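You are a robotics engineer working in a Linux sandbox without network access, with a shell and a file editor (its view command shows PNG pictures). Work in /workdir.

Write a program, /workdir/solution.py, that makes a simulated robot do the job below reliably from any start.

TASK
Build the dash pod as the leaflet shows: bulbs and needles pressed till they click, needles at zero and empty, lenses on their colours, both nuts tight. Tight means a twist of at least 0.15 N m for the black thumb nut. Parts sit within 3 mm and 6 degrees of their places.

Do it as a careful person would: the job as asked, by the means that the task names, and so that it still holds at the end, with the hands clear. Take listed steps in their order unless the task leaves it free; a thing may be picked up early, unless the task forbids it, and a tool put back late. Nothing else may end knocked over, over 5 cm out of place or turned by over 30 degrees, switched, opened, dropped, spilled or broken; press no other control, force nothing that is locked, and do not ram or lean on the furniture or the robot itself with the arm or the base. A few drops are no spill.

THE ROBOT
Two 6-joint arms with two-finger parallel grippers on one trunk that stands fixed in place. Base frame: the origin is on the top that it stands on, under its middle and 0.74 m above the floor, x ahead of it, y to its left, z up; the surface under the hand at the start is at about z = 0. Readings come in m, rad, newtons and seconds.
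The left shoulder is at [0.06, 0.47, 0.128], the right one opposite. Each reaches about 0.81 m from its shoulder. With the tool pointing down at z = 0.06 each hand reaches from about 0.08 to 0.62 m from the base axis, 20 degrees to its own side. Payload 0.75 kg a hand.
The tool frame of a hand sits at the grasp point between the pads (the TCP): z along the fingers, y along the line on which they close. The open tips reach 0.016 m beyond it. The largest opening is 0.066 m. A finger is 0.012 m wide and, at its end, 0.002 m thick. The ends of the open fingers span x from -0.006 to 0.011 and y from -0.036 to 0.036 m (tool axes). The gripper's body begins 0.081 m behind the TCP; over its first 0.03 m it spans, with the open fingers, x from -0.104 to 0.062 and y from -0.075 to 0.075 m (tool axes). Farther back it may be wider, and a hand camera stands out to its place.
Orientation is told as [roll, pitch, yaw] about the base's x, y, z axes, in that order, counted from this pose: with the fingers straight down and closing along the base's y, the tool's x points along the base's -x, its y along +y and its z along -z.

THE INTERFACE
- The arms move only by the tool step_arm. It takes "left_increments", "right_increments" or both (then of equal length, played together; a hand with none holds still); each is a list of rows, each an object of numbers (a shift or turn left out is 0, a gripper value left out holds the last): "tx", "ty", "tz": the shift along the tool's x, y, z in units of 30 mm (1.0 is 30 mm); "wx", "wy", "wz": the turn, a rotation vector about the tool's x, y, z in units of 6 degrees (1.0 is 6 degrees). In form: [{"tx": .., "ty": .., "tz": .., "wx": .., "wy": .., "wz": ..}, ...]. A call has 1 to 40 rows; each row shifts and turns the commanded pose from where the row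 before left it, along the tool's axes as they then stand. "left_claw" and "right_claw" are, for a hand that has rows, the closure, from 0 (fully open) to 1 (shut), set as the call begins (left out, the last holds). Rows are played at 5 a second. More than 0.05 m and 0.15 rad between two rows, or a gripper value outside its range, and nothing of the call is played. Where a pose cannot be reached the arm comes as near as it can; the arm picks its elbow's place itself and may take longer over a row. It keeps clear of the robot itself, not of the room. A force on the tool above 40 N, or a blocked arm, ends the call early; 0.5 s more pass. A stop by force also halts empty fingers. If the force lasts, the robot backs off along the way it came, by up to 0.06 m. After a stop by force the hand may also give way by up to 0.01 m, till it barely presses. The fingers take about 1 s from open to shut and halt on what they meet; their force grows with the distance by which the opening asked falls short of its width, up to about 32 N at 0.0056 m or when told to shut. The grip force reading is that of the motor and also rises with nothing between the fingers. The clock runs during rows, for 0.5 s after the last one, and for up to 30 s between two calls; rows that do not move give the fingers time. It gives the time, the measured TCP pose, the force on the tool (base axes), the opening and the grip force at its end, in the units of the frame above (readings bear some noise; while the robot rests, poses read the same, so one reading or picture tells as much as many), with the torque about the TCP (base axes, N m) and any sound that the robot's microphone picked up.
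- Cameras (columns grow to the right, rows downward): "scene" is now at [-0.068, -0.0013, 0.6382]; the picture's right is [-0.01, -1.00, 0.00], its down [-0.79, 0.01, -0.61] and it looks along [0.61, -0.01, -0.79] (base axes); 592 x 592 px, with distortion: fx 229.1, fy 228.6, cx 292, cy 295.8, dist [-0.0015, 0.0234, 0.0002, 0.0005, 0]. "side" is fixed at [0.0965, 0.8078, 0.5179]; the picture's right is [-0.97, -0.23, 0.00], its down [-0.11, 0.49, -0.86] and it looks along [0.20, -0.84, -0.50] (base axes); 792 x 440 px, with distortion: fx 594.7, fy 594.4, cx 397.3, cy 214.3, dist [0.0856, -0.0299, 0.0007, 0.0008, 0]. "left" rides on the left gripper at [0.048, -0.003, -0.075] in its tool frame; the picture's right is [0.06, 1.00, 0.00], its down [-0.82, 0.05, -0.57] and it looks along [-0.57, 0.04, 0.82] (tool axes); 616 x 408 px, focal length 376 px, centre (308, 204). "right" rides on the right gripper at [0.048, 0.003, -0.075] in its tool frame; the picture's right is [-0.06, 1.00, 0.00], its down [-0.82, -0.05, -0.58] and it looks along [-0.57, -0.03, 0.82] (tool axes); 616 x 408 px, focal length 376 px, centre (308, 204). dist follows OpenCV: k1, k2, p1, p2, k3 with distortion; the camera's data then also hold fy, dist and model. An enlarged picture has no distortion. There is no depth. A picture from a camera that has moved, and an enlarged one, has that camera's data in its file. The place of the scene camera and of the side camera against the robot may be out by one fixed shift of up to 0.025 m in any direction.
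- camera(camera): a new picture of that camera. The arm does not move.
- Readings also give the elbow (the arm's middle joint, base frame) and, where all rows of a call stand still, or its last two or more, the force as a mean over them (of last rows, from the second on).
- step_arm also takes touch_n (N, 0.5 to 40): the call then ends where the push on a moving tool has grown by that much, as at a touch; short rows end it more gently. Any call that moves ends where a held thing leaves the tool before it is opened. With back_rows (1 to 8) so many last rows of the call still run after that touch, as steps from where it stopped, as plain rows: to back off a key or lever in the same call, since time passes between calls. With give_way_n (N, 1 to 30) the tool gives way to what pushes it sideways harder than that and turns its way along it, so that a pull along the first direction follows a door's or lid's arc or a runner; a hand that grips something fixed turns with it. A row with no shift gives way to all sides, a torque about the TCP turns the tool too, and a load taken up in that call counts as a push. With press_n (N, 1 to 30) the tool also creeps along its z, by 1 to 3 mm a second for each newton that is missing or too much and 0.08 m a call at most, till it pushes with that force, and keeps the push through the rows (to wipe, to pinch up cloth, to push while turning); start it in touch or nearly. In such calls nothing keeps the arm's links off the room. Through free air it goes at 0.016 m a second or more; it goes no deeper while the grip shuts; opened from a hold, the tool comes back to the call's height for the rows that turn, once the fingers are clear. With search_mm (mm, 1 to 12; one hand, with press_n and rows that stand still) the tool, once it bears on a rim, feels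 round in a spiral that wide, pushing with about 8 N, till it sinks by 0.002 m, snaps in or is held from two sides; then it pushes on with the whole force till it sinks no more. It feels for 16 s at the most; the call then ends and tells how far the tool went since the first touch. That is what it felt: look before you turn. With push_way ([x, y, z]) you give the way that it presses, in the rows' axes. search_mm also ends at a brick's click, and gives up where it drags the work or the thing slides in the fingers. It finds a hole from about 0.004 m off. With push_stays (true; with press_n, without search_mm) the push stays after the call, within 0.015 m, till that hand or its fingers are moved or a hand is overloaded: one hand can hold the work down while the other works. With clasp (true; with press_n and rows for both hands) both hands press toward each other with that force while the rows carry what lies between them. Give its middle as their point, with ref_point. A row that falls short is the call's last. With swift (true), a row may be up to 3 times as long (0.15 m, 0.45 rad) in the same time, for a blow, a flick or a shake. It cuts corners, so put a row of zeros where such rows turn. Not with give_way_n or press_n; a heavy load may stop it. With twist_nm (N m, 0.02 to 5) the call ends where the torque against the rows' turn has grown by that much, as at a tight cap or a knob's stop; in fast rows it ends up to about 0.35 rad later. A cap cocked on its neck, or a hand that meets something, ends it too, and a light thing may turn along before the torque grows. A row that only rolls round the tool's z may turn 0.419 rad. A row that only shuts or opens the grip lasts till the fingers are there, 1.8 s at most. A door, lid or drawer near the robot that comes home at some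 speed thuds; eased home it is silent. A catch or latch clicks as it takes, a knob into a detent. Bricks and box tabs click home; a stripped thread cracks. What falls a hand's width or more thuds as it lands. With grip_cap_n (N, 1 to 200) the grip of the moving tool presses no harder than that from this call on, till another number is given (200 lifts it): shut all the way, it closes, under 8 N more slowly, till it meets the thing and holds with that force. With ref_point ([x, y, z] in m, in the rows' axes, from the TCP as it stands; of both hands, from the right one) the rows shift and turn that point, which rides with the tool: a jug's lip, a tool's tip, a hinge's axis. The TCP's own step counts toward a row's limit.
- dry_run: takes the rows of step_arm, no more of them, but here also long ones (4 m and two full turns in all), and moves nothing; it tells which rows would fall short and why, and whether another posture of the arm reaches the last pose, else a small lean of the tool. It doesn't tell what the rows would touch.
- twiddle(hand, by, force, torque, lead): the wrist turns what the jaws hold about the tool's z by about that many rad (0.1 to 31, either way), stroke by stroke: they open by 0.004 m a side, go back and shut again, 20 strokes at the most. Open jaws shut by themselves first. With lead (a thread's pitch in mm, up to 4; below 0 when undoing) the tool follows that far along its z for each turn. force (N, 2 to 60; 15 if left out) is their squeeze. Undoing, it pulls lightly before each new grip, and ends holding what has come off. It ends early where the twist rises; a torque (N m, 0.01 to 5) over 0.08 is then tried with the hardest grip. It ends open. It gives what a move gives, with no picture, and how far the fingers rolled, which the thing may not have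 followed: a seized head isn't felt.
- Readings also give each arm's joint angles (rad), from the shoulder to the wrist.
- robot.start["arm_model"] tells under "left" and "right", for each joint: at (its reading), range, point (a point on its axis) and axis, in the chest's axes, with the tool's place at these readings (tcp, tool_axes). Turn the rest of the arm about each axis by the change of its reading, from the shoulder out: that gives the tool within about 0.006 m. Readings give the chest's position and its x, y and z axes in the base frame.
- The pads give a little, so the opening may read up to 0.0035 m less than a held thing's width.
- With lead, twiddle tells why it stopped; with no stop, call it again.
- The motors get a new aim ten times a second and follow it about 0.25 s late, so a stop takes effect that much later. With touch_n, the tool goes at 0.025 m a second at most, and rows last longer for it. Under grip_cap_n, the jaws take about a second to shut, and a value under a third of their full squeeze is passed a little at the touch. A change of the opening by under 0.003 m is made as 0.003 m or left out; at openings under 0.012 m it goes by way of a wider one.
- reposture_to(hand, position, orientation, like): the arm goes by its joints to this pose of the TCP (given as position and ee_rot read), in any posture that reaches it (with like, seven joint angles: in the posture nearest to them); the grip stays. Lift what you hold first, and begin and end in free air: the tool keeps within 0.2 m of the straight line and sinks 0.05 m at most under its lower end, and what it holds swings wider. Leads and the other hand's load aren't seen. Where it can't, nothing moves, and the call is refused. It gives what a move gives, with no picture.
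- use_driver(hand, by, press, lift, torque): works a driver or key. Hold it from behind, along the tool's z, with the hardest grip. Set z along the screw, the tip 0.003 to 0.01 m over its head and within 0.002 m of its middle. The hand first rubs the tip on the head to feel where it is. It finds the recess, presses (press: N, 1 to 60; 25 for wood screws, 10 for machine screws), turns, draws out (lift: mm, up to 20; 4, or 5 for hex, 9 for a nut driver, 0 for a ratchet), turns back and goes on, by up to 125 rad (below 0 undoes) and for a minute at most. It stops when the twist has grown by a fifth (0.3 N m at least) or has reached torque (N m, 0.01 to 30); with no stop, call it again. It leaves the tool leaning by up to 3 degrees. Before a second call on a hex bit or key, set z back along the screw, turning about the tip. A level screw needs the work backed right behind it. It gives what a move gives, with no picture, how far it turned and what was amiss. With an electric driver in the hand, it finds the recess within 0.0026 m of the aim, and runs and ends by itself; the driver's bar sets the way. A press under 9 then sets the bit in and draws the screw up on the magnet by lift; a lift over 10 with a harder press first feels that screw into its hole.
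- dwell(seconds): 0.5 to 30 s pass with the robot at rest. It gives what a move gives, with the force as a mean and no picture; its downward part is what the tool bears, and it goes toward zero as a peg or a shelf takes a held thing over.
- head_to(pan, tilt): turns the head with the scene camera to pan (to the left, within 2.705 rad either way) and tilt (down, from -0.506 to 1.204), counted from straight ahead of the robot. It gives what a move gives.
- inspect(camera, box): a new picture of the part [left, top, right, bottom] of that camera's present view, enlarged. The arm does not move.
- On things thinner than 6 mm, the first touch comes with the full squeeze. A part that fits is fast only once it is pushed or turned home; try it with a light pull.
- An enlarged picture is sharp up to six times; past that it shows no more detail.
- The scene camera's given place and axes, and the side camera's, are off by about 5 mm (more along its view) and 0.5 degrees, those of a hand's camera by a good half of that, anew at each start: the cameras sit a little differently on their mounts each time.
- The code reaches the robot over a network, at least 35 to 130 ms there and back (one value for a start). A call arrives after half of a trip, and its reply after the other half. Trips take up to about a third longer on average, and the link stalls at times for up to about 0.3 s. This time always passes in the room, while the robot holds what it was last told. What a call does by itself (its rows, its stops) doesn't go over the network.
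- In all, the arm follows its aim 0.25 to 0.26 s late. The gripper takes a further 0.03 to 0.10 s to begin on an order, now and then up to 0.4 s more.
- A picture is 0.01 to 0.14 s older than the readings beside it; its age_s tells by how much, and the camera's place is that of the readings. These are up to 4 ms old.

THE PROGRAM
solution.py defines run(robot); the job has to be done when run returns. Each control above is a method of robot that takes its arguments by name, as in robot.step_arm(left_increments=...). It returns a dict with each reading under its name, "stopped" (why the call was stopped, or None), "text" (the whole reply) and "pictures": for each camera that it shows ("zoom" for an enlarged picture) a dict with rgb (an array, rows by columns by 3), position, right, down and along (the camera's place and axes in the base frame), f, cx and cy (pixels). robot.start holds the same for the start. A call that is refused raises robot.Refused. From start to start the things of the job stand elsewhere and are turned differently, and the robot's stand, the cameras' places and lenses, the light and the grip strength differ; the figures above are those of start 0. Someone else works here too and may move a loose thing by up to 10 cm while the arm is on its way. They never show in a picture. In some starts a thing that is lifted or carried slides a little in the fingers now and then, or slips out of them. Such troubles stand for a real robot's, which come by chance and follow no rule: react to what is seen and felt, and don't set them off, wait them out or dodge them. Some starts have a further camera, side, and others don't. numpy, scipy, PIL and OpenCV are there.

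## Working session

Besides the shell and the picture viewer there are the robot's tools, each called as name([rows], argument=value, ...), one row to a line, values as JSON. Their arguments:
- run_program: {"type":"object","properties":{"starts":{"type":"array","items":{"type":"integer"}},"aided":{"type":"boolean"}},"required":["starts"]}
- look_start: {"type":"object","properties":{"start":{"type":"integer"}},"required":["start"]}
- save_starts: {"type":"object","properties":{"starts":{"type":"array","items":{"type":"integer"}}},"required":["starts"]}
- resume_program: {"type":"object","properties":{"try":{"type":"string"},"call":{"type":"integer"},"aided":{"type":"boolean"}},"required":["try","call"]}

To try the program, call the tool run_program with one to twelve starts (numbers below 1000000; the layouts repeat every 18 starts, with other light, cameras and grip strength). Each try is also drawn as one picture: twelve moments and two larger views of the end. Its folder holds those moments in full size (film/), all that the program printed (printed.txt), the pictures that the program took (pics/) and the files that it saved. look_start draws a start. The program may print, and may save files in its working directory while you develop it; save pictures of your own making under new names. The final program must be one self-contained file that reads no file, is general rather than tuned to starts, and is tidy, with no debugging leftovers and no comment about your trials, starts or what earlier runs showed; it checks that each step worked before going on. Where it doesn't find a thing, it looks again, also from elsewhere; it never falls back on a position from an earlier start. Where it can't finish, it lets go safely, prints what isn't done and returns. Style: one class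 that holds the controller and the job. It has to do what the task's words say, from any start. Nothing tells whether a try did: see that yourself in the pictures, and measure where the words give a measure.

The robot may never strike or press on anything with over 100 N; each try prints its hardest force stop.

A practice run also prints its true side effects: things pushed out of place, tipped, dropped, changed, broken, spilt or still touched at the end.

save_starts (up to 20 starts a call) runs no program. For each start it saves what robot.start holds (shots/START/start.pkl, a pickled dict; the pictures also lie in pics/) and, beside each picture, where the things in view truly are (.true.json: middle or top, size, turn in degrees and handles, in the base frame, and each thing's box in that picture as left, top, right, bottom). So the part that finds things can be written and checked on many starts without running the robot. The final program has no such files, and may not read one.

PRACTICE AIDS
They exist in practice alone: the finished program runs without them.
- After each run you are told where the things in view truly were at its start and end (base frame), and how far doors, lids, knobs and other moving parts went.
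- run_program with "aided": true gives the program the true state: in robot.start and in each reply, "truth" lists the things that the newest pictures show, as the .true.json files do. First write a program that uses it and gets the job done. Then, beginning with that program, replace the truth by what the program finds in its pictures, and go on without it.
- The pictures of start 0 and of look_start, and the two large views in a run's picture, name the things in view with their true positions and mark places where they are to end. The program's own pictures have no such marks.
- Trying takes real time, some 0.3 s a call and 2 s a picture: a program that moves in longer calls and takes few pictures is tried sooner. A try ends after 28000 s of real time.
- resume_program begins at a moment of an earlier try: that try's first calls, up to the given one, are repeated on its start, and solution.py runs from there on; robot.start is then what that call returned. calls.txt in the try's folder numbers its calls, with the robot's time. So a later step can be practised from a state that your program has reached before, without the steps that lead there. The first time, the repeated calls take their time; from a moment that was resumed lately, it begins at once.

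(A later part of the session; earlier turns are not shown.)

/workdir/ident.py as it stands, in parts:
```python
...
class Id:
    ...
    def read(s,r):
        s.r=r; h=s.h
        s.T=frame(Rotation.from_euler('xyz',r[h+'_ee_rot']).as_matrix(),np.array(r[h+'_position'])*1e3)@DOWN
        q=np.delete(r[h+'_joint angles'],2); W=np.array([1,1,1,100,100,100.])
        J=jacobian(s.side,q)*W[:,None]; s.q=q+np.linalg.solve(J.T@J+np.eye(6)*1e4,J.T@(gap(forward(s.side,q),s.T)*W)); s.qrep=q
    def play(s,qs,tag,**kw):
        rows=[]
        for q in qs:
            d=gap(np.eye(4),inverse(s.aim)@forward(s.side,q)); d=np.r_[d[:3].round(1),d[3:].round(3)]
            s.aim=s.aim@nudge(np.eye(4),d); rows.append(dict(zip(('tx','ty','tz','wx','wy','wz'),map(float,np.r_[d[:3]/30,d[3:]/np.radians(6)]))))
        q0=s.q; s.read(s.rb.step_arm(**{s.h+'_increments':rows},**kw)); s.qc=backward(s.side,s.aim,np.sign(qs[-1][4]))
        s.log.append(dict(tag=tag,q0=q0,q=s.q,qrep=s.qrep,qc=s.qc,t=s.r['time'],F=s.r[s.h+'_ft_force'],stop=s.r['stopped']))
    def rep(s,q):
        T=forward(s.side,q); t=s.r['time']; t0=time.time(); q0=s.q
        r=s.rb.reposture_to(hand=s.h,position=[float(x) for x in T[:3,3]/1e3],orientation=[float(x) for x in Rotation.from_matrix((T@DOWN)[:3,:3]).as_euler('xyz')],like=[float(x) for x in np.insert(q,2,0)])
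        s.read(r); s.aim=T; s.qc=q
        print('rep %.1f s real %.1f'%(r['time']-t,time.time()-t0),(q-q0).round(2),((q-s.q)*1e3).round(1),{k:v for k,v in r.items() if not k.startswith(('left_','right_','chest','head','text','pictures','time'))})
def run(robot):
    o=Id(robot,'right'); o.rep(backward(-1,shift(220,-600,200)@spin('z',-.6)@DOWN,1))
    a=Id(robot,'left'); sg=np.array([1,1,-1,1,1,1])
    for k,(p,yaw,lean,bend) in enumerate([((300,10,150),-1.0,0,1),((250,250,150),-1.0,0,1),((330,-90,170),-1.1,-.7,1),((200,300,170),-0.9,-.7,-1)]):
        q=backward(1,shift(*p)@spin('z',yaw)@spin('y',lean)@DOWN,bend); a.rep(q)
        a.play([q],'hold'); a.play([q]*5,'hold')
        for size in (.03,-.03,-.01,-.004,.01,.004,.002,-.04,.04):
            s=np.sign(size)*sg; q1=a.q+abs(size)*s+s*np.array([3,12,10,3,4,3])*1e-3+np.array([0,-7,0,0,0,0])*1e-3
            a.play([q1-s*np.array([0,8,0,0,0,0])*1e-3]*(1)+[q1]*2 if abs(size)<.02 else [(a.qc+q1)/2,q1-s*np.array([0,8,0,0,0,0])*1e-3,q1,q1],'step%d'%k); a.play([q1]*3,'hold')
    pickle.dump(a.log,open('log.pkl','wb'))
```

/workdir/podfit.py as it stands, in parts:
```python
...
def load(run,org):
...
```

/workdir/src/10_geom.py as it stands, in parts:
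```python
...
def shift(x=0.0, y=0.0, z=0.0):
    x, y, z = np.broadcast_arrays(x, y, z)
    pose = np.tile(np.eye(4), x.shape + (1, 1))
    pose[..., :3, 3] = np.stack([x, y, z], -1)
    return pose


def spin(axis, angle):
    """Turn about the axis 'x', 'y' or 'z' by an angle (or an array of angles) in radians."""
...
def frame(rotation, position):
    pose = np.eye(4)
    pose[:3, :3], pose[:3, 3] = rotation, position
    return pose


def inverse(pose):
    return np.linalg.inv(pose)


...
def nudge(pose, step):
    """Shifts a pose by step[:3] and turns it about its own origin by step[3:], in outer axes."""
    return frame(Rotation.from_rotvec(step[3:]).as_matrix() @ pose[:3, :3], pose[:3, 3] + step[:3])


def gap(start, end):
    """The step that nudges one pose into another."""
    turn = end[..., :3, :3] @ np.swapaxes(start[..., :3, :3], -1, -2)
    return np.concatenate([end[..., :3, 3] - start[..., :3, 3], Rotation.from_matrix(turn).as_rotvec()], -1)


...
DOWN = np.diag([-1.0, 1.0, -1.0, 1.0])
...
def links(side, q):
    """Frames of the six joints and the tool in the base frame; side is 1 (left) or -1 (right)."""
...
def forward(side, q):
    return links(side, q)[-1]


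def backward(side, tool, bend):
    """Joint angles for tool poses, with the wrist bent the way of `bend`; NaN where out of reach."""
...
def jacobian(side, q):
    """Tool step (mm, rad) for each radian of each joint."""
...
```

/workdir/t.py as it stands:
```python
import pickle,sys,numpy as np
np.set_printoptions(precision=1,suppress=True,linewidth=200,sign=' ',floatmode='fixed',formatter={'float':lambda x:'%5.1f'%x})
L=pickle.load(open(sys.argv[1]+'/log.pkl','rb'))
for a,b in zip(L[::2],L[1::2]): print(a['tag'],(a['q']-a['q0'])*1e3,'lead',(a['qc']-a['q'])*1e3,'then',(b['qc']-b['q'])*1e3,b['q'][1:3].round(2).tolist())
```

```bash
cd /workdir && python3 t.py $(ls -d runs/* | tail -1)
```

```text
hold [ -0.1   3.3  -4.8  -0.1  -0.5  -0.0] lead [ -0.0  -6.5 -16.5  -2.0  -0.3  -4.6] then [ -0.0  -6.5 -16.5  -2.0  -0.3  -4.6] [0.61, 0.96]
step0 [ 30.8  44.5 -31.6  31.8  38.8  25.4] lead [  2.3  -9.8  -7.9   1.1  -5.2   7.3] then [  2.3 -10.3  -7.0   1.1  -5.9   7.3] [0.65, 0.93]
step0 [-34.0 -10.0  37.5 -32.9 -30.8 -32.1] lead [  0.9 -39.3   3.1   0.1  -3.7  -0.8] then [  0.9 -39.4   3.0   0.1  -3.6  -0.8] [0.64, 0.96]
step0 [-10.5  -0.9  14.8 -12.5  -8.0 -12.4] lead [ -2.4 -28.1   5.3  -0.7  -5.9  -0.4] then [ -2.4 -28.1   5.3  -0.7  -5.9  -0.4] [0.64, 0.98]
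step0 [ -6.4  -0.2  10.4  -3.7   0.4  -6.8] lead [ -0.6 -23.2   4.1  -3.4  -8.9  -0.2] then [ -0.6 -23.2   4.1  -3.4  -8.9  -0.2] [0.64, 0.99]
step0 [ 11.4  25.4 -10.4  11.1  16.1  11.1] lead [  1.5 -10.3  -9.8   2.4  -2.0   1.8] then [  1.7 -10.3  -9.7   2.4  -1.9   1.9] [0.67, 0.98]
step0 [  1.5  16.2  -2.4   7.2   7.2   2.3] lead [  5.5  -7.4 -11.4  -0.1   0.5   5.1] then [  5.5  -7.4 -11.4  -0.1   0.5   5.1] [0.68, 0.98]
step0 [  2.2  10.5  -1.3   2.1   4.9   3.1] lead [  3.0  -3.2 -11.3   2.5   1.8   1.9] then [  3.0  -3.2 -11.3   2.5   1.8   1.9] [0.69, 0.97]
step0 [-43.9 -19.3  47.5 -39.2 -39.3 -44.6] lead [  0.9 -39.5   2.0  -3.5  -4.4   1.1] then [  0.9 -39.5   2.0  -3.5  -4.4   1.1] [0.68, 1.02]
step0 [ 41.8  51.3 -35.4  41.6  45.5  38.7] lead [  1.5  -5.9 -15.5   1.0  -0.7   4.4] then [  1.6  -8.7 -11.9   0.8  -1.4   3.0] [0.73, 0.98]
hold [  0.0  -0.1   0.4   0.0   0.0   0.0] lead [ -2.1 -21.2   3.7  -2.1  -6.0  -1.6] then [ -2.1 -21.2   3.7  -2.1  -6.0  -1.6] [-0.17, 2.04]
step1 [ 34.4  39.3 -27.7  30.6  33.5  35.1] lead [ -1.3  -3.9 -12.8   2.1   0.9  -1.8] then [ -1.4  -4.1 -12.6   2.0   1.0  -1.9] [-0.13, 2.01]
step1 [-29.8 -29.2  38.0 -30.5 -31.2 -32.7] lead [ -3.2 -20.2   2.2  -2.7  -3.0   0.2] then [ -3.2 -20.4   2.0  -2.7  -2.8   0.2] [-0.16, 2.05]
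step1 [-10.1  -7.2  17.4  -9.2  -7.1 -15.3] lead [ -2.7 -21.5   2.3  -4.1  -6.5   2.8] then [ -3.1 -21.3   2.4  -2.8  -6.7   3.5] [-0.16, 2.07]
step1 [ -7.4  -2.1  13.1   0.2  -6.0  -7.2] lead [ -0.0 -20.9   1.0  -6.6  -2.2  -0.5] then [ -0.0 -20.9   1.0  -6.6  -2.2  -0.5] [-0.16, 2.08]
step1 [ 12.5  19.9  -7.0  10.0  13.2  10.4] lead [  0.4  -5.0 -13.1   3.2   1.1   2.3] then [  0.4  -5.0 -13.1   3.2   1.1   2.3] [-0.14, 2.07]
step1 [  2.5  14.3  -2.3   6.9   6.4   1.0] lead [  4.5  -5.5 -11.4   0.1   1.2   5.9] then [  4.5  -5.5 -11.4   0.1   1.2   5.9] [-0.13, 2.07]
step1 [  3.4   9.8   0.1   2.9   0.7   4.4] lead [  1.6  -2.6 -12.1   2.1   5.3   0.6] then [  1.6  -2.6 -12.1   2.1   5.3   0.6] [-0.12, 2.07]
step1 [-38.9 -42.4  50.0 -43.0 -38.4 -43.3] lead [ -4.4 -16.6  -0.0   0.3  -5.4  -0.3] then [ -4.4 -16.6  -0.0   0.3  -5.4  -0.3] [-0.16, 2.12]
step1 [ 38.6  44.4 -34.1  40.0  43.1  36.3] lead [  4.6   0.9 -16.1   2.6   1.0   6.8] then [  4.6   0.9 -16.1   2.6   1.0   6.8] [-0.12, 2.09]
hold [  0.1   0.1  -3.7   0.3   0.4  -0.1] lead [  1.2  -8.8 -10.8  -3.6 -11.8   7.1] then [  1.2  -8.8 -10.8  -3.6 -11.8   7.1] [0.51, 1.22]
step2 [ 31.0  42.7 -28.9  33.2  39.9  27.1] lead [  2.0  -7.8 -10.7   0.1  -6.6   5.2] then [  2.0  -7.8 -10.7   0.1  -6.6   5.2] [0.55, 1.19]
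step2 [-36.6 -10.2  42.1 -29.7 -31.1 -40.2] lead [  3.4 -39.0  -2.0  -2.7  -3.1   6.7] then [  3.6 -39.1  -1.8  -2.7  -3.1   6.8] [0.54, 1.23]
step2 [-12.3  -0.9  20.5 -12.3  -7.0 -11.3] lead [ -0.6 -28.1  -0.5  -1.1  -7.2  -1.8] then [ -0.6 -28.1  -0.5  -1.1  -7.2  -1.8] [0.54, 1.25]
step2 [ -4.8   0.9  17.7  -8.5  -7.1  -5.6] lead [ -2.4 -24.0  -3.6   2.2  -0.9  -2.2] then [ -2.4 -24.0  -3.6   2.2  -0.9  -2.2] [0.54, 1.27]
step2 [ 11.7  17.5   0.3  10.2   8.9  11.0] lead [  1.4  -2.8 -19.7   2.3   4.7   2.5] then [  1.4  -2.8 -19.7   2.3   4.7   2.5] [0.56, 1.27]
step2 [  1.9  15.7  -0.1  10.9   8.7   0.6] lead [  5.0  -6.6 -14.3  -4.1  -0.2   6.5] then [  5.0  -6.6 -14.3  -4.1  -0.2   6.5] [0.57, 1.27]
step2 [  3.3  14.9   0.1   6.3   9.9   4.6] lead [  1.8  -7.7 -12.2  -1.4  -4.0   0.6] then [  1.8  -7.7 -12.2  -1.4  -4.0   0.6] [0.59, 1.27]
step2 [-46.5 -18.5  43.7 -38.5 -35.4 -46.6] lead [  3.7 -40.4   6.0  -5.2  -7.9   4.4] then [  3.7 -40.4   6.0  -5.2  -7.9   4.4] [0.57, 1.31]
step2 [ 40.9  53.0 -38.2  43.4  45.4  43.2] lead [  1.9  -8.0 -11.7   0.3  -1.4  -1.1] then [  1.9  -8.3 -11.1   0.3  -2.5  -1.1] [0.62, 1.27]
hold [ -0.2  -0.8   0.6  -0.1   0.1  -0.0] lead [ 24.2  -7.3  -2.7 -57.4  -0.5  39.8] then [ 24.2  -7.3  -2.7 -57.4  -0.5  39.8] [-0.93, 2.61]
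step3 [ 13.1  31.6 -20.5  75.6  27.4  12.3] lead [ 20.4   3.5 -19.5 -43.1   6.5  21.6] then [ 20.4   3.5 -19.5 -43.1   6.5  21.6] [-0.9, 2.59]
step3 [-40.3 -45.7  39.9  -2.0 -42.0 -39.0] lead [  7.6  -2.9  -0.2 -31.3   8.0   6.6] then [  7.6  -2.9  -0.2 -31.3   8.0   6.6] [-0.95, 2.63]
step3 [-28.8 -26.6  23.8  27.8 -17.8 -32.7] lead [ 14.5  -2.1  -3.9 -39.2   3.6  18.0] then [ 15.7  -1.9  -4.2 -40.5   3.8  18.9] [-0.97, 2.66]
step3 [-24.5 -21.1  15.6  33.3 -17.8 -29.2] lead [ 18.7  -2.1  -1.6 -41.9  10.2  24.6] then [ 18.7  -2.1  -1.6 -41.9  10.2  24.6] [-0.99, 2.67]
step3 [  6.4   9.8   0.1  34.9   8.5  14.0] lead [  5.6   4.6 -19.8 -20.6   5.4  -2.3] then [  5.5   4.9 -20.0 -20.6   4.7  -2.4] [-0.98, 2.67]
step3 [-12.7   6.1  -0.1  49.1   0.5 -19.5] lead [ 19.1   2.6 -13.8 -41.2   7.4  25.1] then [ 19.3   2.0 -13.8 -43.1   8.1  25.7] [-0.98, 2.67]
step3 [-10.7  -0.2   0.4  43.8   0.7 -16.4] lead [ 16.5   7.3 -12.7 -39.8   5.2  22.6] then [ 16.5   7.3 -12.7 -39.8   5.2  22.6] [-0.98, 2.67]
step3 [-52.3 -52.6  48.8  -8.3 -52.2 -47.2] lead [  8.4  -6.0   1.2 -33.4   8.2   3.1] then [  8.4  -6.0   1.2 -33.4   8.2   3.1] [-1.03, 2.72]
step3 [ 35.4  41.7 -29.3  71.1  39.5  40.2] lead [  8.1   3.2 -20.8 -29.0   4.5   4.2] then [  8.5   3.3 -20.8 -28.8   4.6   4.2] [-0.99, 2.69]
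```

```bash
cd /workdir && python3 - <<'E'
s=open('ident.py').read()
i=s.index('def run(robot)')
s=s[:i]+'''def run(robot):
    o=Id(robot,'right'); o.rep(backward(-1,shift(220,-600,200)@spin('z',-.6)@DOWN,1))
    a=Id(robot,'left'); sg=np.array([1,1,-1,1,1,1])
    for k,(p,yaw,lean,bend) in enumerate([((300,10,150),-1.0,0,1),((250,250,150),-1.0,0,1),((330,-90,170),-1.1,-.7,1)]):
        q=backward(1,shift(*p)@spin('z',yaw)@spin('y',lean)@DOWN,bend); a.rep(q)
        a.play([q],'hold'); a.play([q]*5,'hold')
        for size in (.03,.004,.002,.001,.004,-.04,-.01,-.004,-.002,-.001,.03):
            s=np.sign(size)*sg; q1=a.qc+abs(size)*s; w=q1-s*np.array([0,8,0,0,0,0])*1e-3
            a.play([(a.qc+q1)/2,w,q1,w,q1,w,q1],'step%d'%k); a.play([q1]*3,'hold')
    pickle.dump(a.log,open('log.pkl','wb'))
'''
open('ident.py','w').write(s)
E
cat src/10_geom.py ident.py > solution.py
```

```text
(no output)
```

run_program(starts=[22])

```text
start 22: the program ran to its end; ended at 122 s after 76 calls; force stops 0; side effects: none; picture: runs/013_start22/film.png
truly, at the start (base frame, m): green lamp lens middle [0.33, 0.313, 0.027], turned 5.0 degrees; blue lamp lens middle [0.315, 0.2, 0.027], turned -90.0 degrees; red lamp lens middle [0.368, 0.413, 0.01], turned 1.0 degrees; orange lamp lens middle [0.315, 0.252, 0.027], turned -90.0 degrees; speedometer middle [0.41, 0.233, 0.027], turned -90.0 degrees; fuel gauge middle [0.448, 0.31, 0.027], turned 88.0 degrees; dash pod cover middle [0.411, -0.198, 0.034], turned -90.0 degrees; dash bulb middle [0.249, 0.383, 0.018], turned 1.0 degrees; dash bulb middle [0.219, 0.318, 0.018], turned 15.0 degrees; dash bulb middle [0.278, 0.248, 0.018], turned -123.0 degrees; dash bulb middle [0.214, 0.267, 0.018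], turned 51.0 degrees; dash bulb middle [0.213, 0.181, 0.018], turned -2.0 degrees; long needle middle [0.249, -0.124, 0.017], turned -90.0 degrees; short needle middle [0.286, -0.166, 0.017], turned -89.0 degrees; black thumb nut middle [0.259, -0.282, 0.019], turned 44.0 degrees; black thumb nut middle [0.305, -0.299, 0.019], turned -36.0 degrees
truly, at the end (base frame, m): green lamp lens middle [0.33, 0.313, 0.027], turned 5.0 degrees; blue lamp lens middle [0.315, 0.2, 0.027], turned -90.0 degrees; red lamp lens middle [0.368, 0.413, 0.01], turned 1.0 degrees; orange lamp lens middle [0.315, 0.252, 0.027], turned -90.0 degrees; speedometer middle [0.41, 0.233, 0.027], turned -90.0 degrees; fuel gauge middle [0.448, 0.31, 0.027], turned 88.0 degrees; dash pod cover middle [0.411, -0.198, 0.034], turned -90.0 degrees; dash bulb middle [0.249, 0.383, 0.018], turned 1.0 degrees; dash bulb middle [0.219, 0.318, 0.018], turned 15.0 degrees; dash bulb middle [0.278, 0.248, 0.018], turned -123.0 degrees; dash bulb middle [0.214, 0.267, 0.018], turned 51.0 degrees; dash bulb middle [0.213, 0.181, 0.018], turned -2.0 degrees; long needle middle [0.249, -0.124, 0.017], turned -90.0 degrees; short needle middle [0.286, -0.166, 0.017], turned -89.0 degrees; black thumb nut middle [0.259, -0.282, 0.019], turned 44.0 degrees; black thumb nut middle [0.305, -0.299, 0.019], turned -36.0 degrees
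rep 2.6 s real 1.1 [-1.6  -0.82  0.98  0.   -0.18 -0.99] [ -4.  -10.5   0.3   1.7  -3.7  -4.2] {'stopped': None}
rep 4.0 s real 0.6 [ 0.2   0.42 -0.41 -0.   -0.03 -0.79] [ -1.1  -2.8 -22.7  -2.2  -0.9  -3.1] {'stopped': None}
rep 2.0 s real 0.8 [-0.25 -0.81  1.12 -0.01 -0.33 -0.24] [ -1.8 -22.5   3.2  -4.   -5.2   2.4] {'stopped': None}
rep 1.7 s real 0.7 [ 0.26  0.67 -0.84 -0.04 -0.56  0.17] [  1.3  -7.  -16.5  -1.9  -5.9   4.7] {'stopped': None}
```

```bash
cd /workdir && python3 t.py $(ls -d runs/* | tail -1)
```

```text
hold [  0.0   0.4  -1.2  -0.1  -0.1   0.0] lead [ -1.1  -3.3 -21.5  -2.1  -0.7  -3.1] then [ -1.1  -3.3 -21.5  -2.1  -0.7  -3.1] [0.61, 0.96]
step0 [ 28.4  31.5 -39.7  27.9  28.9  23.0] lead [  0.5  -5.1 -11.4  -0.2  -0.1   4.1] then [  0.5  -5.1 -11.4  -0.2  -0.1   4.1] [0.64, 0.92]
step0 [  1.3   5.0  -2.4  -0.2  -1.1   2.6] lead [  3.2  -5.6 -13.9   3.7   6.0   5.7] then [  3.2  -5.6 -13.9   3.7   6.0   5.7] [0.64, 0.92]
step0 [  3.3  -0.5  -3.7   4.7   4.9   3.3] lead [  1.9  -3.7 -11.2   1.3   2.4   4.4] then [  1.9  -3.6 -11.3   1.3   2.6   4.4] [0.64, 0.92]
step0 [  0.2   5.8  -3.2   0.7   5.4   0.7] lead [  2.7  -8.6  -8.9   1.8  -2.0   4.8] then [  2.7 -11.1  -7.8   1.7  -4.3   5.3] [0.65, 0.91]
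step0 [  5.0   2.9  -1.7   1.1  -2.4   5.0] lead [  1.8  -9.5 -11.0   4.3   2.9   4.6] then [  1.8  -9.2 -12.0   4.3   3.6   4.6] [0.65, 0.91]
step0 [-39.8 -14.5  40.1 -31.5 -33.8 -36.0] lead [  1.5 -34.9 -11.7  -3.9  -2.8   0.5] then [  1.5 -34.9 -11.7  -3.9  -2.8   0.5] [0.64, 0.95]
step0 [ -8.5  -6.1   3.9 -10.3 -11.4 -10.8] lead [ -0.1 -39.0  -5.4  -3.5  -1.7   1.0] then [  0.0 -39.4  -4.8  -4.0  -3.2   1.1] [0.63, 0.96]
step0 [ -1.7  -5.5   6.9  -8.9  -4.2  -3.4] lead [ -2.2 -37.5  -8.5   0.6  -2.3   0.5] then [ -2.2 -37.7  -8.1   0.6  -2.6   0.5] [0.63, 0.96]
step0 [ -1.8  -0.4  -2.6   0.2   2.2  -2.9] lead [ -2.3 -39.1  -3.8  -1.7  -6.6   1.5] then [ -2.2 -39.0  -4.0  -1.7  -6.7   1.5] [0.63, 0.96]
step0 [ -2.1  -0.3  -0.3  -0.2  -0.6  -1.6] lead [ -1.0 -39.8  -2.5  -2.5  -7.1   2.2] then [  0.3 -39.9  -2.4  -2.8  -9.0   3.9] [0.63, 0.96]
step0 [ 30.4   1.9 -33.1  26.8  23.9  32.2] lead [ -0.0 -11.4   0.0   0.2  -2.1   1.5] then [ -0.0 -11.4   0.0   0.2  -2.1   1.5] [0.63, 0.93]
hold [  0.2  -3.3   3.7  -1.6  -3.4   1.3] lead [ -2.0 -19.2  -0.4  -2.4  -1.8   1.0] then [ -2.0 -19.2  -0.4  -2.4  -1.8   1.0] [-0.17, 2.04]
step1 [ 26.9  12.4 -16.2  27.6  29.0  31.0] lead [  1.0  -1.3 -14.6  -0.1  -0.3  -0.0] then [  1.0  -1.3 -14.6  -0.1  -0.3  -0.0] [-0.16, 2.03]
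step1 [  7.1   1.5  -1.1   1.3   2.6   8.4] lead [ -1.9   1.6 -17.7   2.3   1.3  -4.3] then [ -1.8   1.1 -17.1   2.4   1.6  -4.2] [-0.15, 2.02]
step1 [ -0.1   7.2  -7.3   3.6   4.5   0.6] lead [  0.4  -4.2 -11.9   0.7  -0.6  -3.2] then [  0.4  -4.2 -11.9   0.7  -0.6  -3.2] [-0.15, 2.02]
step1 [ -0.0   0.1  -1.8   0.5   0.5  -0.1] lead [  1.5  -3.3 -11.2   1.1   0.1  -2.3] then [  1.5  -3.3 -11.2   1.1   0.1  -2.3] [-0.15, 2.02]
step1 [  2.9   2.7  -3.0   3.1   1.5   2.1] lead [  2.6  -1.8 -12.1   1.9   2.6  -0.2] then [  2.6  -1.8 -12.1   1.9   2.6  -0.2] [-0.14, 2.01]
step1 [-36.6 -21.3  27.6 -36.0 -34.4 -38.5] lead [ -0.9 -20.5   0.2  -1.7  -2.9  -1.8] then [ -1.2 -17.9  -0.5  -2.0  -3.2  -1.9] [-0.17, 2.04]
step1 [-12.4 -10.3  12.8  -8.1 -13.2 -14.6] lead [  1.2 -17.3  -3.5  -4.0   0.4   2.6] then [  1.2 -17.3  -3.5  -4.0   0.4   2.6] [-0.18, 2.05]
step1 [  0.2  -4.3   4.2  -8.8  -3.9   2.4] lead [ -3.1 -16.9  -3.9   1.1   0.7  -3.9] then [ -3.1 -16.6  -4.4   1.1   1.5  -3.9] [-0.18, 2.06]
step1 [ -8.4  -0.0   1.9   1.9  -1.7 -11.0] lead [  3.2 -18.7  -4.1  -2.5   0.9   4.4] then [  3.2 -18.7  -4.1  -2.5   0.9   4.4] [-0.18, 2.06]
step1 [  0.6  -2.5   1.0  -1.6  -1.7   1.5] lead [  1.7 -17.2  -4.1  -1.8   1.4   2.3] then [  1.7 -17.2  -4.1  -1.8   1.4   2.3] [-0.18, 2.06]
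step1 [ 28.2  14.5 -19.3  30.7  29.3  27.8] lead [  3.3  -1.4 -15.1  -2.3   2.5   3.7] then [  2.7  -1.3 -15.2  -1.7   2.5   1.4] [-0.17, 2.04]
hold [ -0.0   1.5  -2.7  -0.0  -0.1  -0.8] lead [  1.3  -8.6 -13.8  -1.8  -5.8   5.5] then [  1.3  -8.6 -13.8  -1.8  -5.8   5.5] [0.51, 1.22]
step2 [ 33.1  25.6 -27.1  25.8  19.9  38.7] lead [ -1.8  -4.2 -16.8   2.8   4.6  -3.3] then [ -1.7  -6.2 -17.0   3.0   1.6  -3.1] [0.53, 1.19]
step2 [  0.2   4.5  -7.6   7.7   9.0  -0.6] lead [  2.2  -7.0 -12.8  -0.7  -4.0   1.8] then [  2.3  -8.6 -11.8  -1.0  -4.3   2.0] [0.54, 1.18]
step2 [  2.3   2.0  -8.4  -0.4  -4.4   7.9] lead [  2.2  -8.8  -5.1   0.5   1.8  -3.0] then [  2.2  -8.9  -5.2   0.5   1.9  -3.0] [0.54, 1.18]
step2 [  2.1  -0.1   6.5  -2.0  -2.7   2.6] lead [  1.2  -7.9 -12.5   3.2   5.5  -4.3] then [  1.2  -7.7 -13.4   3.2   6.5  -4.3] [0.54, 1.18]
step2 [  3.2   1.4  -4.2   9.0  12.0  -3.0] lead [  2.1  -5.0 -13.0  -1.8  -2.2   3.0] then [  2.0  -5.2 -12.8  -1.8  -2.0   3.0] [0.54, 1.18]
step2 [-38.9  -5.1  32.9 -39.0 -35.1 -36.4] lead [  0.9 -40.2  -5.4  -2.7  -7.1  -0.9] then [  0.1 -36.3  -5.7   5.6  -3.7  -6.3] [0.54, 1.21]
step2 [ -9.0  -6.6   9.4   1.8  -7.7 -20.2] lead [ -0.9 -39.7  -5.3  -6.5  -5.7   3.9] then [ -0.9 -39.8  -5.0  -6.5  -6.4   3.9] [0.53, 1.22]
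step2 [ -2.8  -3.2   1.5  -3.1   0.4  -3.9] lead [ -2.2 -40.5  -2.6  -7.1 -10.8   3.6] then [ -2.4 -39.2  -2.4  -7.1 -10.6   3.9] [0.52, 1.22]
step2 [ -3.9  -4.3   8.8  -5.6 -12.3  -3.2] lead [ -0.2 -36.8  -9.3  -4.4  -0.3   5.9] then [ -0.4 -36.7  -9.4  -4.4  -0.4   5.8] [0.52, 1.23]
step2 [  0.1   0.1  -0.0  -0.1   6.6  -1.8] lead [ -1.7 -37.8  -8.6  -4.6  -7.8   5.9] then [ -1.7 -37.6  -8.9  -4.6  -7.9   6.0] [0.52, 1.23]
step2 [ 27.9   0.6 -26.2  22.2  21.2  36.8] lead [  0.5  -8.2 -12.8   2.8   1.2  -0.9] then [  0.4  -8.0 -12.8   3.3  -0.2  -1.2] [0.52, 1.21]
```

```bash
cd /workdir && cat > t2.py <<'E'
exec(open('src/10_geom.py').read())
import pickle
np.set_printoptions(precision=2,suppress=True,linewidth=200)
L=pickle.load(open('runs/012_start22/log.pkl','rb'))
E=[(a,b) for a,b in zip(L[::2],L[1::2]) if a['tag'] in('step0','step1','step2')]
S=np.array([[1,-1,-1,-1,1,1,1,-1,1]]*3).ravel()
def score(f):
    R=[]
    for (a,b),s in zip(E,S):
        T=f(forward(1,b['qc'])); R.append(backward(1,T,1)-b['q'])
    R=np.array(R)*1e3; G=np.arange(27)//9
    for g in range(3):
        for s in(1,-1): m=(G==g)&(S==s); R[m]-=R[m].mean(0)
    return R.std(0)
print('none',score(lambda T:T))
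def mk(dp,dr,kind):
    def f(T):
        p=T[:3,3]; R=Rotation.from_matrix((T@DOWN)[:3,:3])
        if dp: p=np.round(p/dp)*dp
        if dr:
            if kind=='e': R=Rotation.from_euler('xyz',np.round(R.as_euler('xyz')/dr)*dr)
            if kind=='v': R=Rotation.from_rotvec(np.round(R.as_rotvec()/dr)*dr)
        return frame(R.as_matrix(),p)@DOWN
    return f
for dp,dr,k in[(1,0,''),(2,0,''),(0,.01,'e'),(0,.01,'v'),(0,np.radians(.5),'e'),(0,np.radians(1),'e')]: print(dp,dr,k,score(mk(dp,dr,k)))
# task-space residual
R=np.array([b['qc']-b['q'] for a,b in E]); G=np.arange(27)//9
for g in range(3):
    for s in(1,-1): m=(G==g)&(S==s); R[m]-=R[m].mean(0)
for r,(a,b) in zip(R,E):
    J=jacobian(1,b['q']); T=forward(1,b['q']); d=J@r; c=links(1,b['q'])[0][:3,:3]
    print(r*1e3,c.T@d[:3],c.T@d[3:]*1e3)
E
python3 t2.py
```

```text
none [1.85 4.28 2.34 1.89 2.62 2.64]
1 0  [1.88 4.92 2.98 1.83 2.7  2.85]
2 0  [2.37 4.07 3.97 2.16 2.9  2.79]
0 0.01 e [2.21 4.75 3.3  4.28 4.1  5.02]
0 0.01 v [1.78 4.83 3.53 3.37 4.01 3.5 ]
0 0.008726646259971648 e [2.13 4.54 4.03 3.46 4.37 4.79]
0 0.017453292519943295 e [2.26 5.28 7.09 6.33 8.86 6.68]
[-0.54 -2.31  3.27 -0.26 -4.48  3.49] [0.24 0.33 0.19] [ 0.52 -3.4   4.17]
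[ 1.22 -6.86 -0.57  1.97  2.14 -0.71] [-0.27 -1.02  3.71] [-2.02 -5.29 -1.86]
[-2.07  4.46  1.67  1.22 -0.25 -0.32] [-0.36  0.82 -2.76] [-1.24  5.89  1.81]
[-0.33  9.35  0.52 -1.56 -3.23 -0.13] [ 0.41  0.48 -4.96] [1.54 6.65 0.06]
[-1.15 -2.36  0.54  1.1  -0.53 -1.95] [0.04 0.36 1.03] [-1.33 -2.33 -0.71]
[ 2.72  0.59 -1.17 -1.43  1.92  1.26] [-0.14 -1.09  0.07] [ 1.6   1.34 -1.6 ]
[ 0.17  4.78 -1.    1.15  3.14 -1.95] [-0.56 -0.31 -2.05] [-1.44  6.9  -2.  ]
[ 1.19 -6.95 -1.62 -1.64  1.34  1.16] [ 0.39 -0.27  3.98] [ 1.8  -7.28 -0.2 ]
[-1.2  -0.7  -1.65 -0.56 -0.05 -0.85] [0.44 0.71 0.77] [ 0.38 -2.4   0.29]
[-3.35 -0.81  0.45  0.03 -0.92 -4.63] [0.06 0.98 0.1 ] [-0.33 -1.43 -1.23]
[-0.56 -0.57  0.68  0.25  1.46 -0.52] [-0.5   0.11 -0.01] [-0.26  1.57  0.12]
[-0.39 -1.51  1.02  0.13 -2.41  2.77] [0.16 0.08 0.12] [ 0.   -2.91  3.18]
[ 2.68 -1.09 -0.34 -3.68  2.07 -1.25] [-0.31 -0.05  0.43] [ 3.4   0.65 -5.15]
[-1.57 -1.75 -0.01  1.19 -0.82 -0.45] [0.16 0.21 0.48] [-1.15 -2.57  1.54]
[ 2.6  -2.25  1.61 -1.91 -0.67  3.15] [-0.36 -0.36  0.2 ] [ 2.1  -1.29 -0.15]
[-0.31  0.62  0.99  0.08  3.34 -2.17] [-0.97  0.07 -0.36] [-0.33  4.92 -1.85]
[-1.72  3.17 -1.36  3.29 -1.12 -1.  ] [ 0.61 -0.16 -0.54] [-3.14  0.71  1.94]
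[ 2.64  4.19 -3.05  0.62 -0.93  4.1 ] [ 1.1  -0.84 -0.41] [-0.03  0.25  1.67]
[-0.48 -1.21  2.92  0.63 -4.88  2.44] [0.16 0.21 0.11] [-2.02 -3.14  2.63]
[ 2.5  -6.18 -1.86 -1.    1.72  4.98] [ 0.12 -1.4   4.36] [-1.89 -6.38  1.4 ]
[-1.67  4.78 -0.52  0.63 -2.42 -3.58] [ 0.49  0.93 -2.44] [ 1.39  1.92 -1.21]
[-3.46  8.93 -3.66  3.9   3.86 -4.01] [ 0.11  1.6  -4.41] [-1.52  9.24  1.19]
[-1.01  3.84 -6.15  2.88  6.44 -0.28] [ 0.33  0.25 -0.58] [-2.58  4.13  1.69]
[ 2.59  0.07 -0.67 -3.52  1.52  3.79] [-0.08 -1.08  0.07] [ 1.45  0.87 -0.25]
[-0.62 -1.07  1.39 -0.82 -2.34 -2.15] [0.09 0.48 0.34] [ 1.84 -2.   -1.51]
[ 2.63 -7.54  6.03 -3.53 -3.16  2.61] [-0.69 -1.12  2.52] [ 2.01 -4.75 -1.61]
[-0.49 -1.64  2.52  0.84 -0.75 -3.81] [-0.45  0.17  0.1 ] [ 0.9   0.15 -2.66]
```

```bash
cd /workdir && python3 - <<'E'
s=open('ident.py').read()
i=s.index('def run(robot)')
s=s[:i]+'''def run(robot):
    np.set_printoptions(formatter={'float':lambda x:'%5.1f'%x})
    a=Id(robot,'left')
    q=backward(1,shift(250,150,150)@spin('z',-1.0)@DOWN,1); a.rep(q); T0=a.aim
    def go(rows,tag=None,**kw):
        R=[dict(zip(('tx','ty','tz','wx','wy','wz'),map(float,np.r_[np.array(d[:3])/30,np.array(d[3:])/1e3/np.radians(6)]))) for d in rows]
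        for d in rows: a.aim=a.aim@nudge(np.eye(4),np.r_[d[:3],np.array(d[3:])/1e3])
        a.read(robot.step_arm(left_increments=R,**kw))
        if tag: print('%-10s'%tag,(backward(1,a.aim,1)-a.q)*1e3,gap(np.eye(4),inverse(a.aim)@a.T)*[1,1,1,1e3,1e3,1e3])
    Z=[0]*6; y=lambda v:[0,v,0,0,0,0]; w=lambda v:[0,0,0,0,0,v]
    for i in range(3): go([y(-6),y(-6),Z]); go([y(3)]*4+[Z]*2,'3mm')
    for i in range(2): go([y(-6),y(-6),Z]); go([y(1)]*12+[Z]*2,'1mm')
    for i in range(2): go([y(-6),y(-6),Z]); go([y(12)]+[Z]*2,'12mm')
    for i in range(3): go([y(-6),y(-6),Z]); go([y(3)]*4+[w(-40),w(40),Z,Z],'roll')
    for i in range(10): go([y(.3),Z,Z],'y.3')
    for i in range(8): go([[0,.3,0,0,0,-40],w(40),Z,Z],'y.3roll')
    for i in range(8): go([[0,0,0,2,0,0],Z,Z],'wx2')
    for i in range(5): go([y(.3),Z,Z],'giveway',give_way_n=30)
'''
open('ident.py','w').write(s)
E
cat src/10_geom.py ident.py > solution.py
```

```text
(no output)
```

run_program(starts=[22])

```text
start 22: the program ran to its end; ended at 74 s after 52 calls; force stops 0; side effects: none; picture: runs/014_start22/film.png
truly, at the start (base frame, m): green lamp lens middle [0.33, 0.313, 0.027], turned 5.0 degrees; blue lamp lens middle [0.315, 0.2, 0.027], turned -90.0 degrees; red lamp lens middle [0.368, 0.413, 0.01], turned 1.0 degrees; orange lamp lens middle [0.315, 0.252, 0.027], turned -90.0 degrees; speedometer middle [0.41, 0.233, 0.027], turned -90.0 degrees; fuel gauge middle [0.448, 0.31, 0.027], turned 88.0 degrees; dash pod cover middle [0.411, -0.198, 0.034], turned -90.0 degrees; dash bulb middle [0.249, 0.383, 0.018], turned 1.0 degrees; dash bulb middle [0.219, 0.318, 0.018], turned 15.0 degrees; dash bulb middle [0.278, 0.248, 0.018], turned -123.0 degrees; dash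 bulb middle [0.214, 0.267, 0.018], turned 51.0 degrees; dash bulb middle [0.213, 0.181, 0.018], turned -2.0 degrees; long needle middle [0.249, -0.124, 0.017], turned -90.0 degrees; short needle middle [0.286, -0.166, 0.017], turned -89.0 degrees; black thumb nut middle [0.259, -0.282, 0.019], turned 44.0 degrees; black thumb nut middle [0.305, -0.299, 0.019], turned -36.0 degrees
truly, at the end (base frame, m): green lamp lens middle [0.33, 0.313, 0.027], turned 5.0 degrees; blue lamp lens middle [0.315, 0.2, 0.027], turned -90.0 degrees; red lamp lens middle [0.368, 0.413, 0.01], turned 1.0 degrees; orange lamp lens middle [0.315, 0.252, 0.027], turned -90.0 degrees; speedometer middle [0.41, 0.233, 0.027], turned -90.0 degrees; fuel gauge middle [0.448, 0.31, 0.027], turned 88.0 degrees; dash pod cover middle [0.411, -0.198, 0.034], turned -90.0 degrees; dash bulb middle [0.249, 0.383, 0.018], turned 1.0 degrees; dash bulb middle [0.219, 0.318, 0.018], turned 15.0 degrees; dash bulb middle [0.278, 0.248, 0.018], turned -123.0 degrees; dash bulb middle [0.214, 0.267, 0.018], turned 51.0 degrees; dash bulb middle [0.213, 0.181, 0.018], turned -2.0 degrees; long needle middle [0.249, -0.124, 0.017], turned -90.0 degrees; short needle middle [0.286, -0.166, 0.017], turned -89.0 degrees; black thumb nut middle [0.259, -0.282, 0.019], turned 44.0 degrees; black thumb nut middle [0.305, -0.299, 0.019], turned -36.0 degrees
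  -4.5  -0.3  -0.1   1.7] [  0.9  -0.9   9.0  -0.0  25.0   4.0]
y.3        [ -3.1 -20.7  -4.5  -0.3  -0.2   0.9] [  0.9  -1.2   9.0  -0.0  25.0   4.0]
y.3        [ -1.1 -20.2  -5.8  -0.6   2.3   3.0] [  0.8  -0.5   9.2  -0.0  23.0   4.0]
y.3        [ -1.9 -20.2  -5.8  -0.6   2.3   2.2] [  0.8  -0.8   9.2  -0.0  23.0   4.0]
y.3        [ -2.7 -20.3  -5.7  -0.6   2.3   1.4] [  0.8  -1.1   9.2  -0.0  23.0   4.0]
y.3        [ -3.5 -20.3  -5.7  -0.6   2.3   0.6] [  0.8  -1.4   9.2  -0.0  23.0   4.0]
y.3        [ -4.3 -20.3  -5.7  -0.6   2.3  -0.2] [  0.8  -1.7   9.2  -0.0  23.0   4.0]
y.3        [ -2.6 -20.6  -5.2  -0.1   2.5   1.2] [  0.6  -1.0   9.2  -0.0  23.0   4.0]
y.3roll    [ -0.7 -21.0  -5.9  -2.6   0.3   3.0] [  1.2  -0.7   9.5   2.0  26.0   3.0]
y.3roll    [ -1.7 -21.0  -5.9  -0.6   1.8  -4.6] [  0.9  -0.8   9.5   0.0  25.0  -3.0]
y.3roll    [ -1.3 -20.8  -5.8  -2.4  -1.3  -3.6] [  1.5  -0.9   9.4   2.0  28.0  -3.0]
y.3roll    [ -1.9 -20.9  -6.0  -1.3  -1.3   0.6] [  1.6  -0.9   9.5  -0.0  28.0   2.0]
y.3roll    [ -1.1 -20.4  -5.2  -2.4   1.8  -3.8] [  0.7  -0.8   9.1   2.0  24.0  -4.0]
y.3roll    [  0.2 -20.5  -6.2  -0.3   3.4  -2.8] [  0.7   0.0   9.4   0.0  23.0  -4.0]
y.3roll    [ -0.5 -20.4  -6.1  -2.6  -1.7  -1.8] [  1.7  -0.7   9.3   2.0  28.0  -2.0]
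y.3roll    [  0.3 -20.6  -5.8  -3.0  -3.6  -1.2] [  1.9  -0.5   9.3   2.0  30.0  -3.0]
wx2        [ -0.8 -20.7  -5.7  -0.9  -3.6  -2.8] [  1.9  -0.4   9.3   0.0  30.0  -3.1]
wx2        [ -1.8 -20.7  -5.7   1.2  -3.6  -4.4] [  1.9  -0.4   9.3  -2.0  30.0  -3.1]
wx2        [ -2.7 -20.7  -5.6   0.9  -3.7  -5.6] [  1.9  -0.8   9.3  -2.0  30.0  -3.1]
wx2        [ -3.8 -20.8  -5.6   2.9  -3.7  -7.2] [  1.9  -0.8   9.3  -4.0  30.0  -3.2]
wx2        [ -4.8 -20.8  -5.6   5.0  -3.7  -8.7] [  1.9  -0.7   9.3  -6.0  30.0  -3.2]
wx2        [ -5.9 -20.8  -5.5   7.1  -3.8 -10.3] [  1.9  -0.7   9.3  -8.0  30.0  -3.2]
wx2        [ -3.6 -20.8  -6.0   3.3   3.3  -4.9] [  0.7  -0.6   9.5  -3.0  23.0  -1.3]
wx2        [ -4.6 -20.9  -6.0   5.4   3.3  -6.5] [  0.7  -0.5   9.5  -5.0  23.0  -1.3]
giveway    [ -5.4 -20.9  -5.9   5.4   3.3  -7.3] [  0.7  -0.8   9.5  -5.0  23.0  -1.3]
giveway    [ -6.1 -20.9  -5.9   5.2   3.3  -6.6] [  0.7  -1.1   9.5  -5.0  23.0  -0.3]
giveway    [ -4.4 -20.8  -5.7   5.5   3.2  -5.1] [  0.6  -0.4   9.4  -5.0  23.0  -0.3]
giveway    [ -5.2 -20.6  -5.9   5.5   3.4  -5.9] [  0.6  -0.7   9.4  -5.0  23.0  -0.3]
giveway    [ -6.0 -20.6  -5.9   5.5   3.4  -6.7] [  0.6  -1.0   9.4  -5.0  23.0  -0.3]
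```

```bash
cd /workdir && head -22 $(ls -d runs/* | tail -1)/printed.txt
```

```text
rep 1.4 s real 0.7 [  0.1  -0.1   0.4  -0.0  -0.3  -0.8] [ -1.2 -25.7   0.6   2.3  -3.1  -7.9] {'stopped': None}
3mm        [ -5.3 -23.2  -2.3  -0.1   0.4  -5.1] [  0.2  -2.0   9.3  -1.0  24.0   0.0]
3mm        [ -3.4 -22.9  -2.7   0.3  -0.6  -3.2] [  0.5  -1.2   9.3  -2.0  26.0   0.0]
3mm        [ -4.3 -23.0  -2.6   0.4  -0.6  -3.7] [  0.5  -1.5   9.3  -2.0  26.0   0.0]
1mm        [ -2.5 -23.4  -4.1   0.5   0.6  -2.3] [  0.6  -0.8   9.9  -2.0  26.0   0.0]
1mm        [ -3.0 -21.4  -4.5   0.3   0.6  -2.5] [  0.8  -1.0   9.3  -2.0  24.0   0.0]
12mm       [ -0.2 -22.0  -4.5   0.5   0.2  -0.1] [  0.8   0.0   9.5  -2.0  26.0   0.0]
12mm       [ -0.8 -21.6  -4.4   0.7   0.3  -0.5] [  0.8  -0.1   9.3  -2.0  25.0   0.0]
roll       [  0.1 -20.5  -4.7  -1.7   0.3   3.3] [  0.9  -0.3   9.0  -0.0  24.0   2.0]
roll       [  2.2 -20.3  -5.0  -3.2  -1.2   1.5] [  1.3   0.2   9.0   2.0  26.0  -2.0]
roll       [ -2.3 -20.5  -5.1   0.2  -1.2   1.3] [  1.3  -0.8   9.1  -2.0  26.0   3.0]
y.3        [ -3.1 -20.5  -5.1   0.2  -1.2   0.5] [  1.3  -1.1   9.1  -2.0  26.0   3.0]
y.3        [ -1.5 -20.6  -4.6  -0.3  -0.1   2.5] [  0.9  -0.6   9.0  -0.0  25.0   4.0]
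y.3        [ -2.3 -20.7  -4.5  -0.3  -0.1   1.7] [  0.9  -0.9   9.0  -0.0  25.0   4.0]
y.3        [ -3.1 -20.7  -4.5  -0.3  -0.2   0.9] [  0.9  -1.2   9.0  -0.0  25.0   4.0]
y.3        [ -1.1 -20.2  -5.8  -0.6   2.3   3.0] [  0.8  -0.5   9.2  -0.0  23.0   4.0]
y.3        [ -1.9 -20.2  -5.8  -0.6   2.3   2.2] [  0.8  -0.8   9.2  -0.0  23.0   4.0]
y.3        [ -2.7 -20.3  -5.7  -0.6   2.3   1.4] [  0.8  -1.1   9.2  -0.0  23.0   4.0]
y.3        [ -3.5 -20.3  -5.7  -0.6   2.3   0.6] [  0.8  -1.4   9.2  -0.0  23.0   4.0]
y.3        [ -4.3 -20.3  -5.7  -0.6   2.3  -0.2] [  0.8  -1.7   9.2  -0.0  23.0   4.0]
y.3        [ -2.6 -20.6  -5.2  -0.1   2.5   1.2] [  0.6  -1.0   9.2  -0.0  23.0   4.0]
y.3roll    [ -0.7 -21.0  -5.9  -2.6   0.3   3.0] [  1.2  -0.7   9.5   2.0  26.0   3.0]
```

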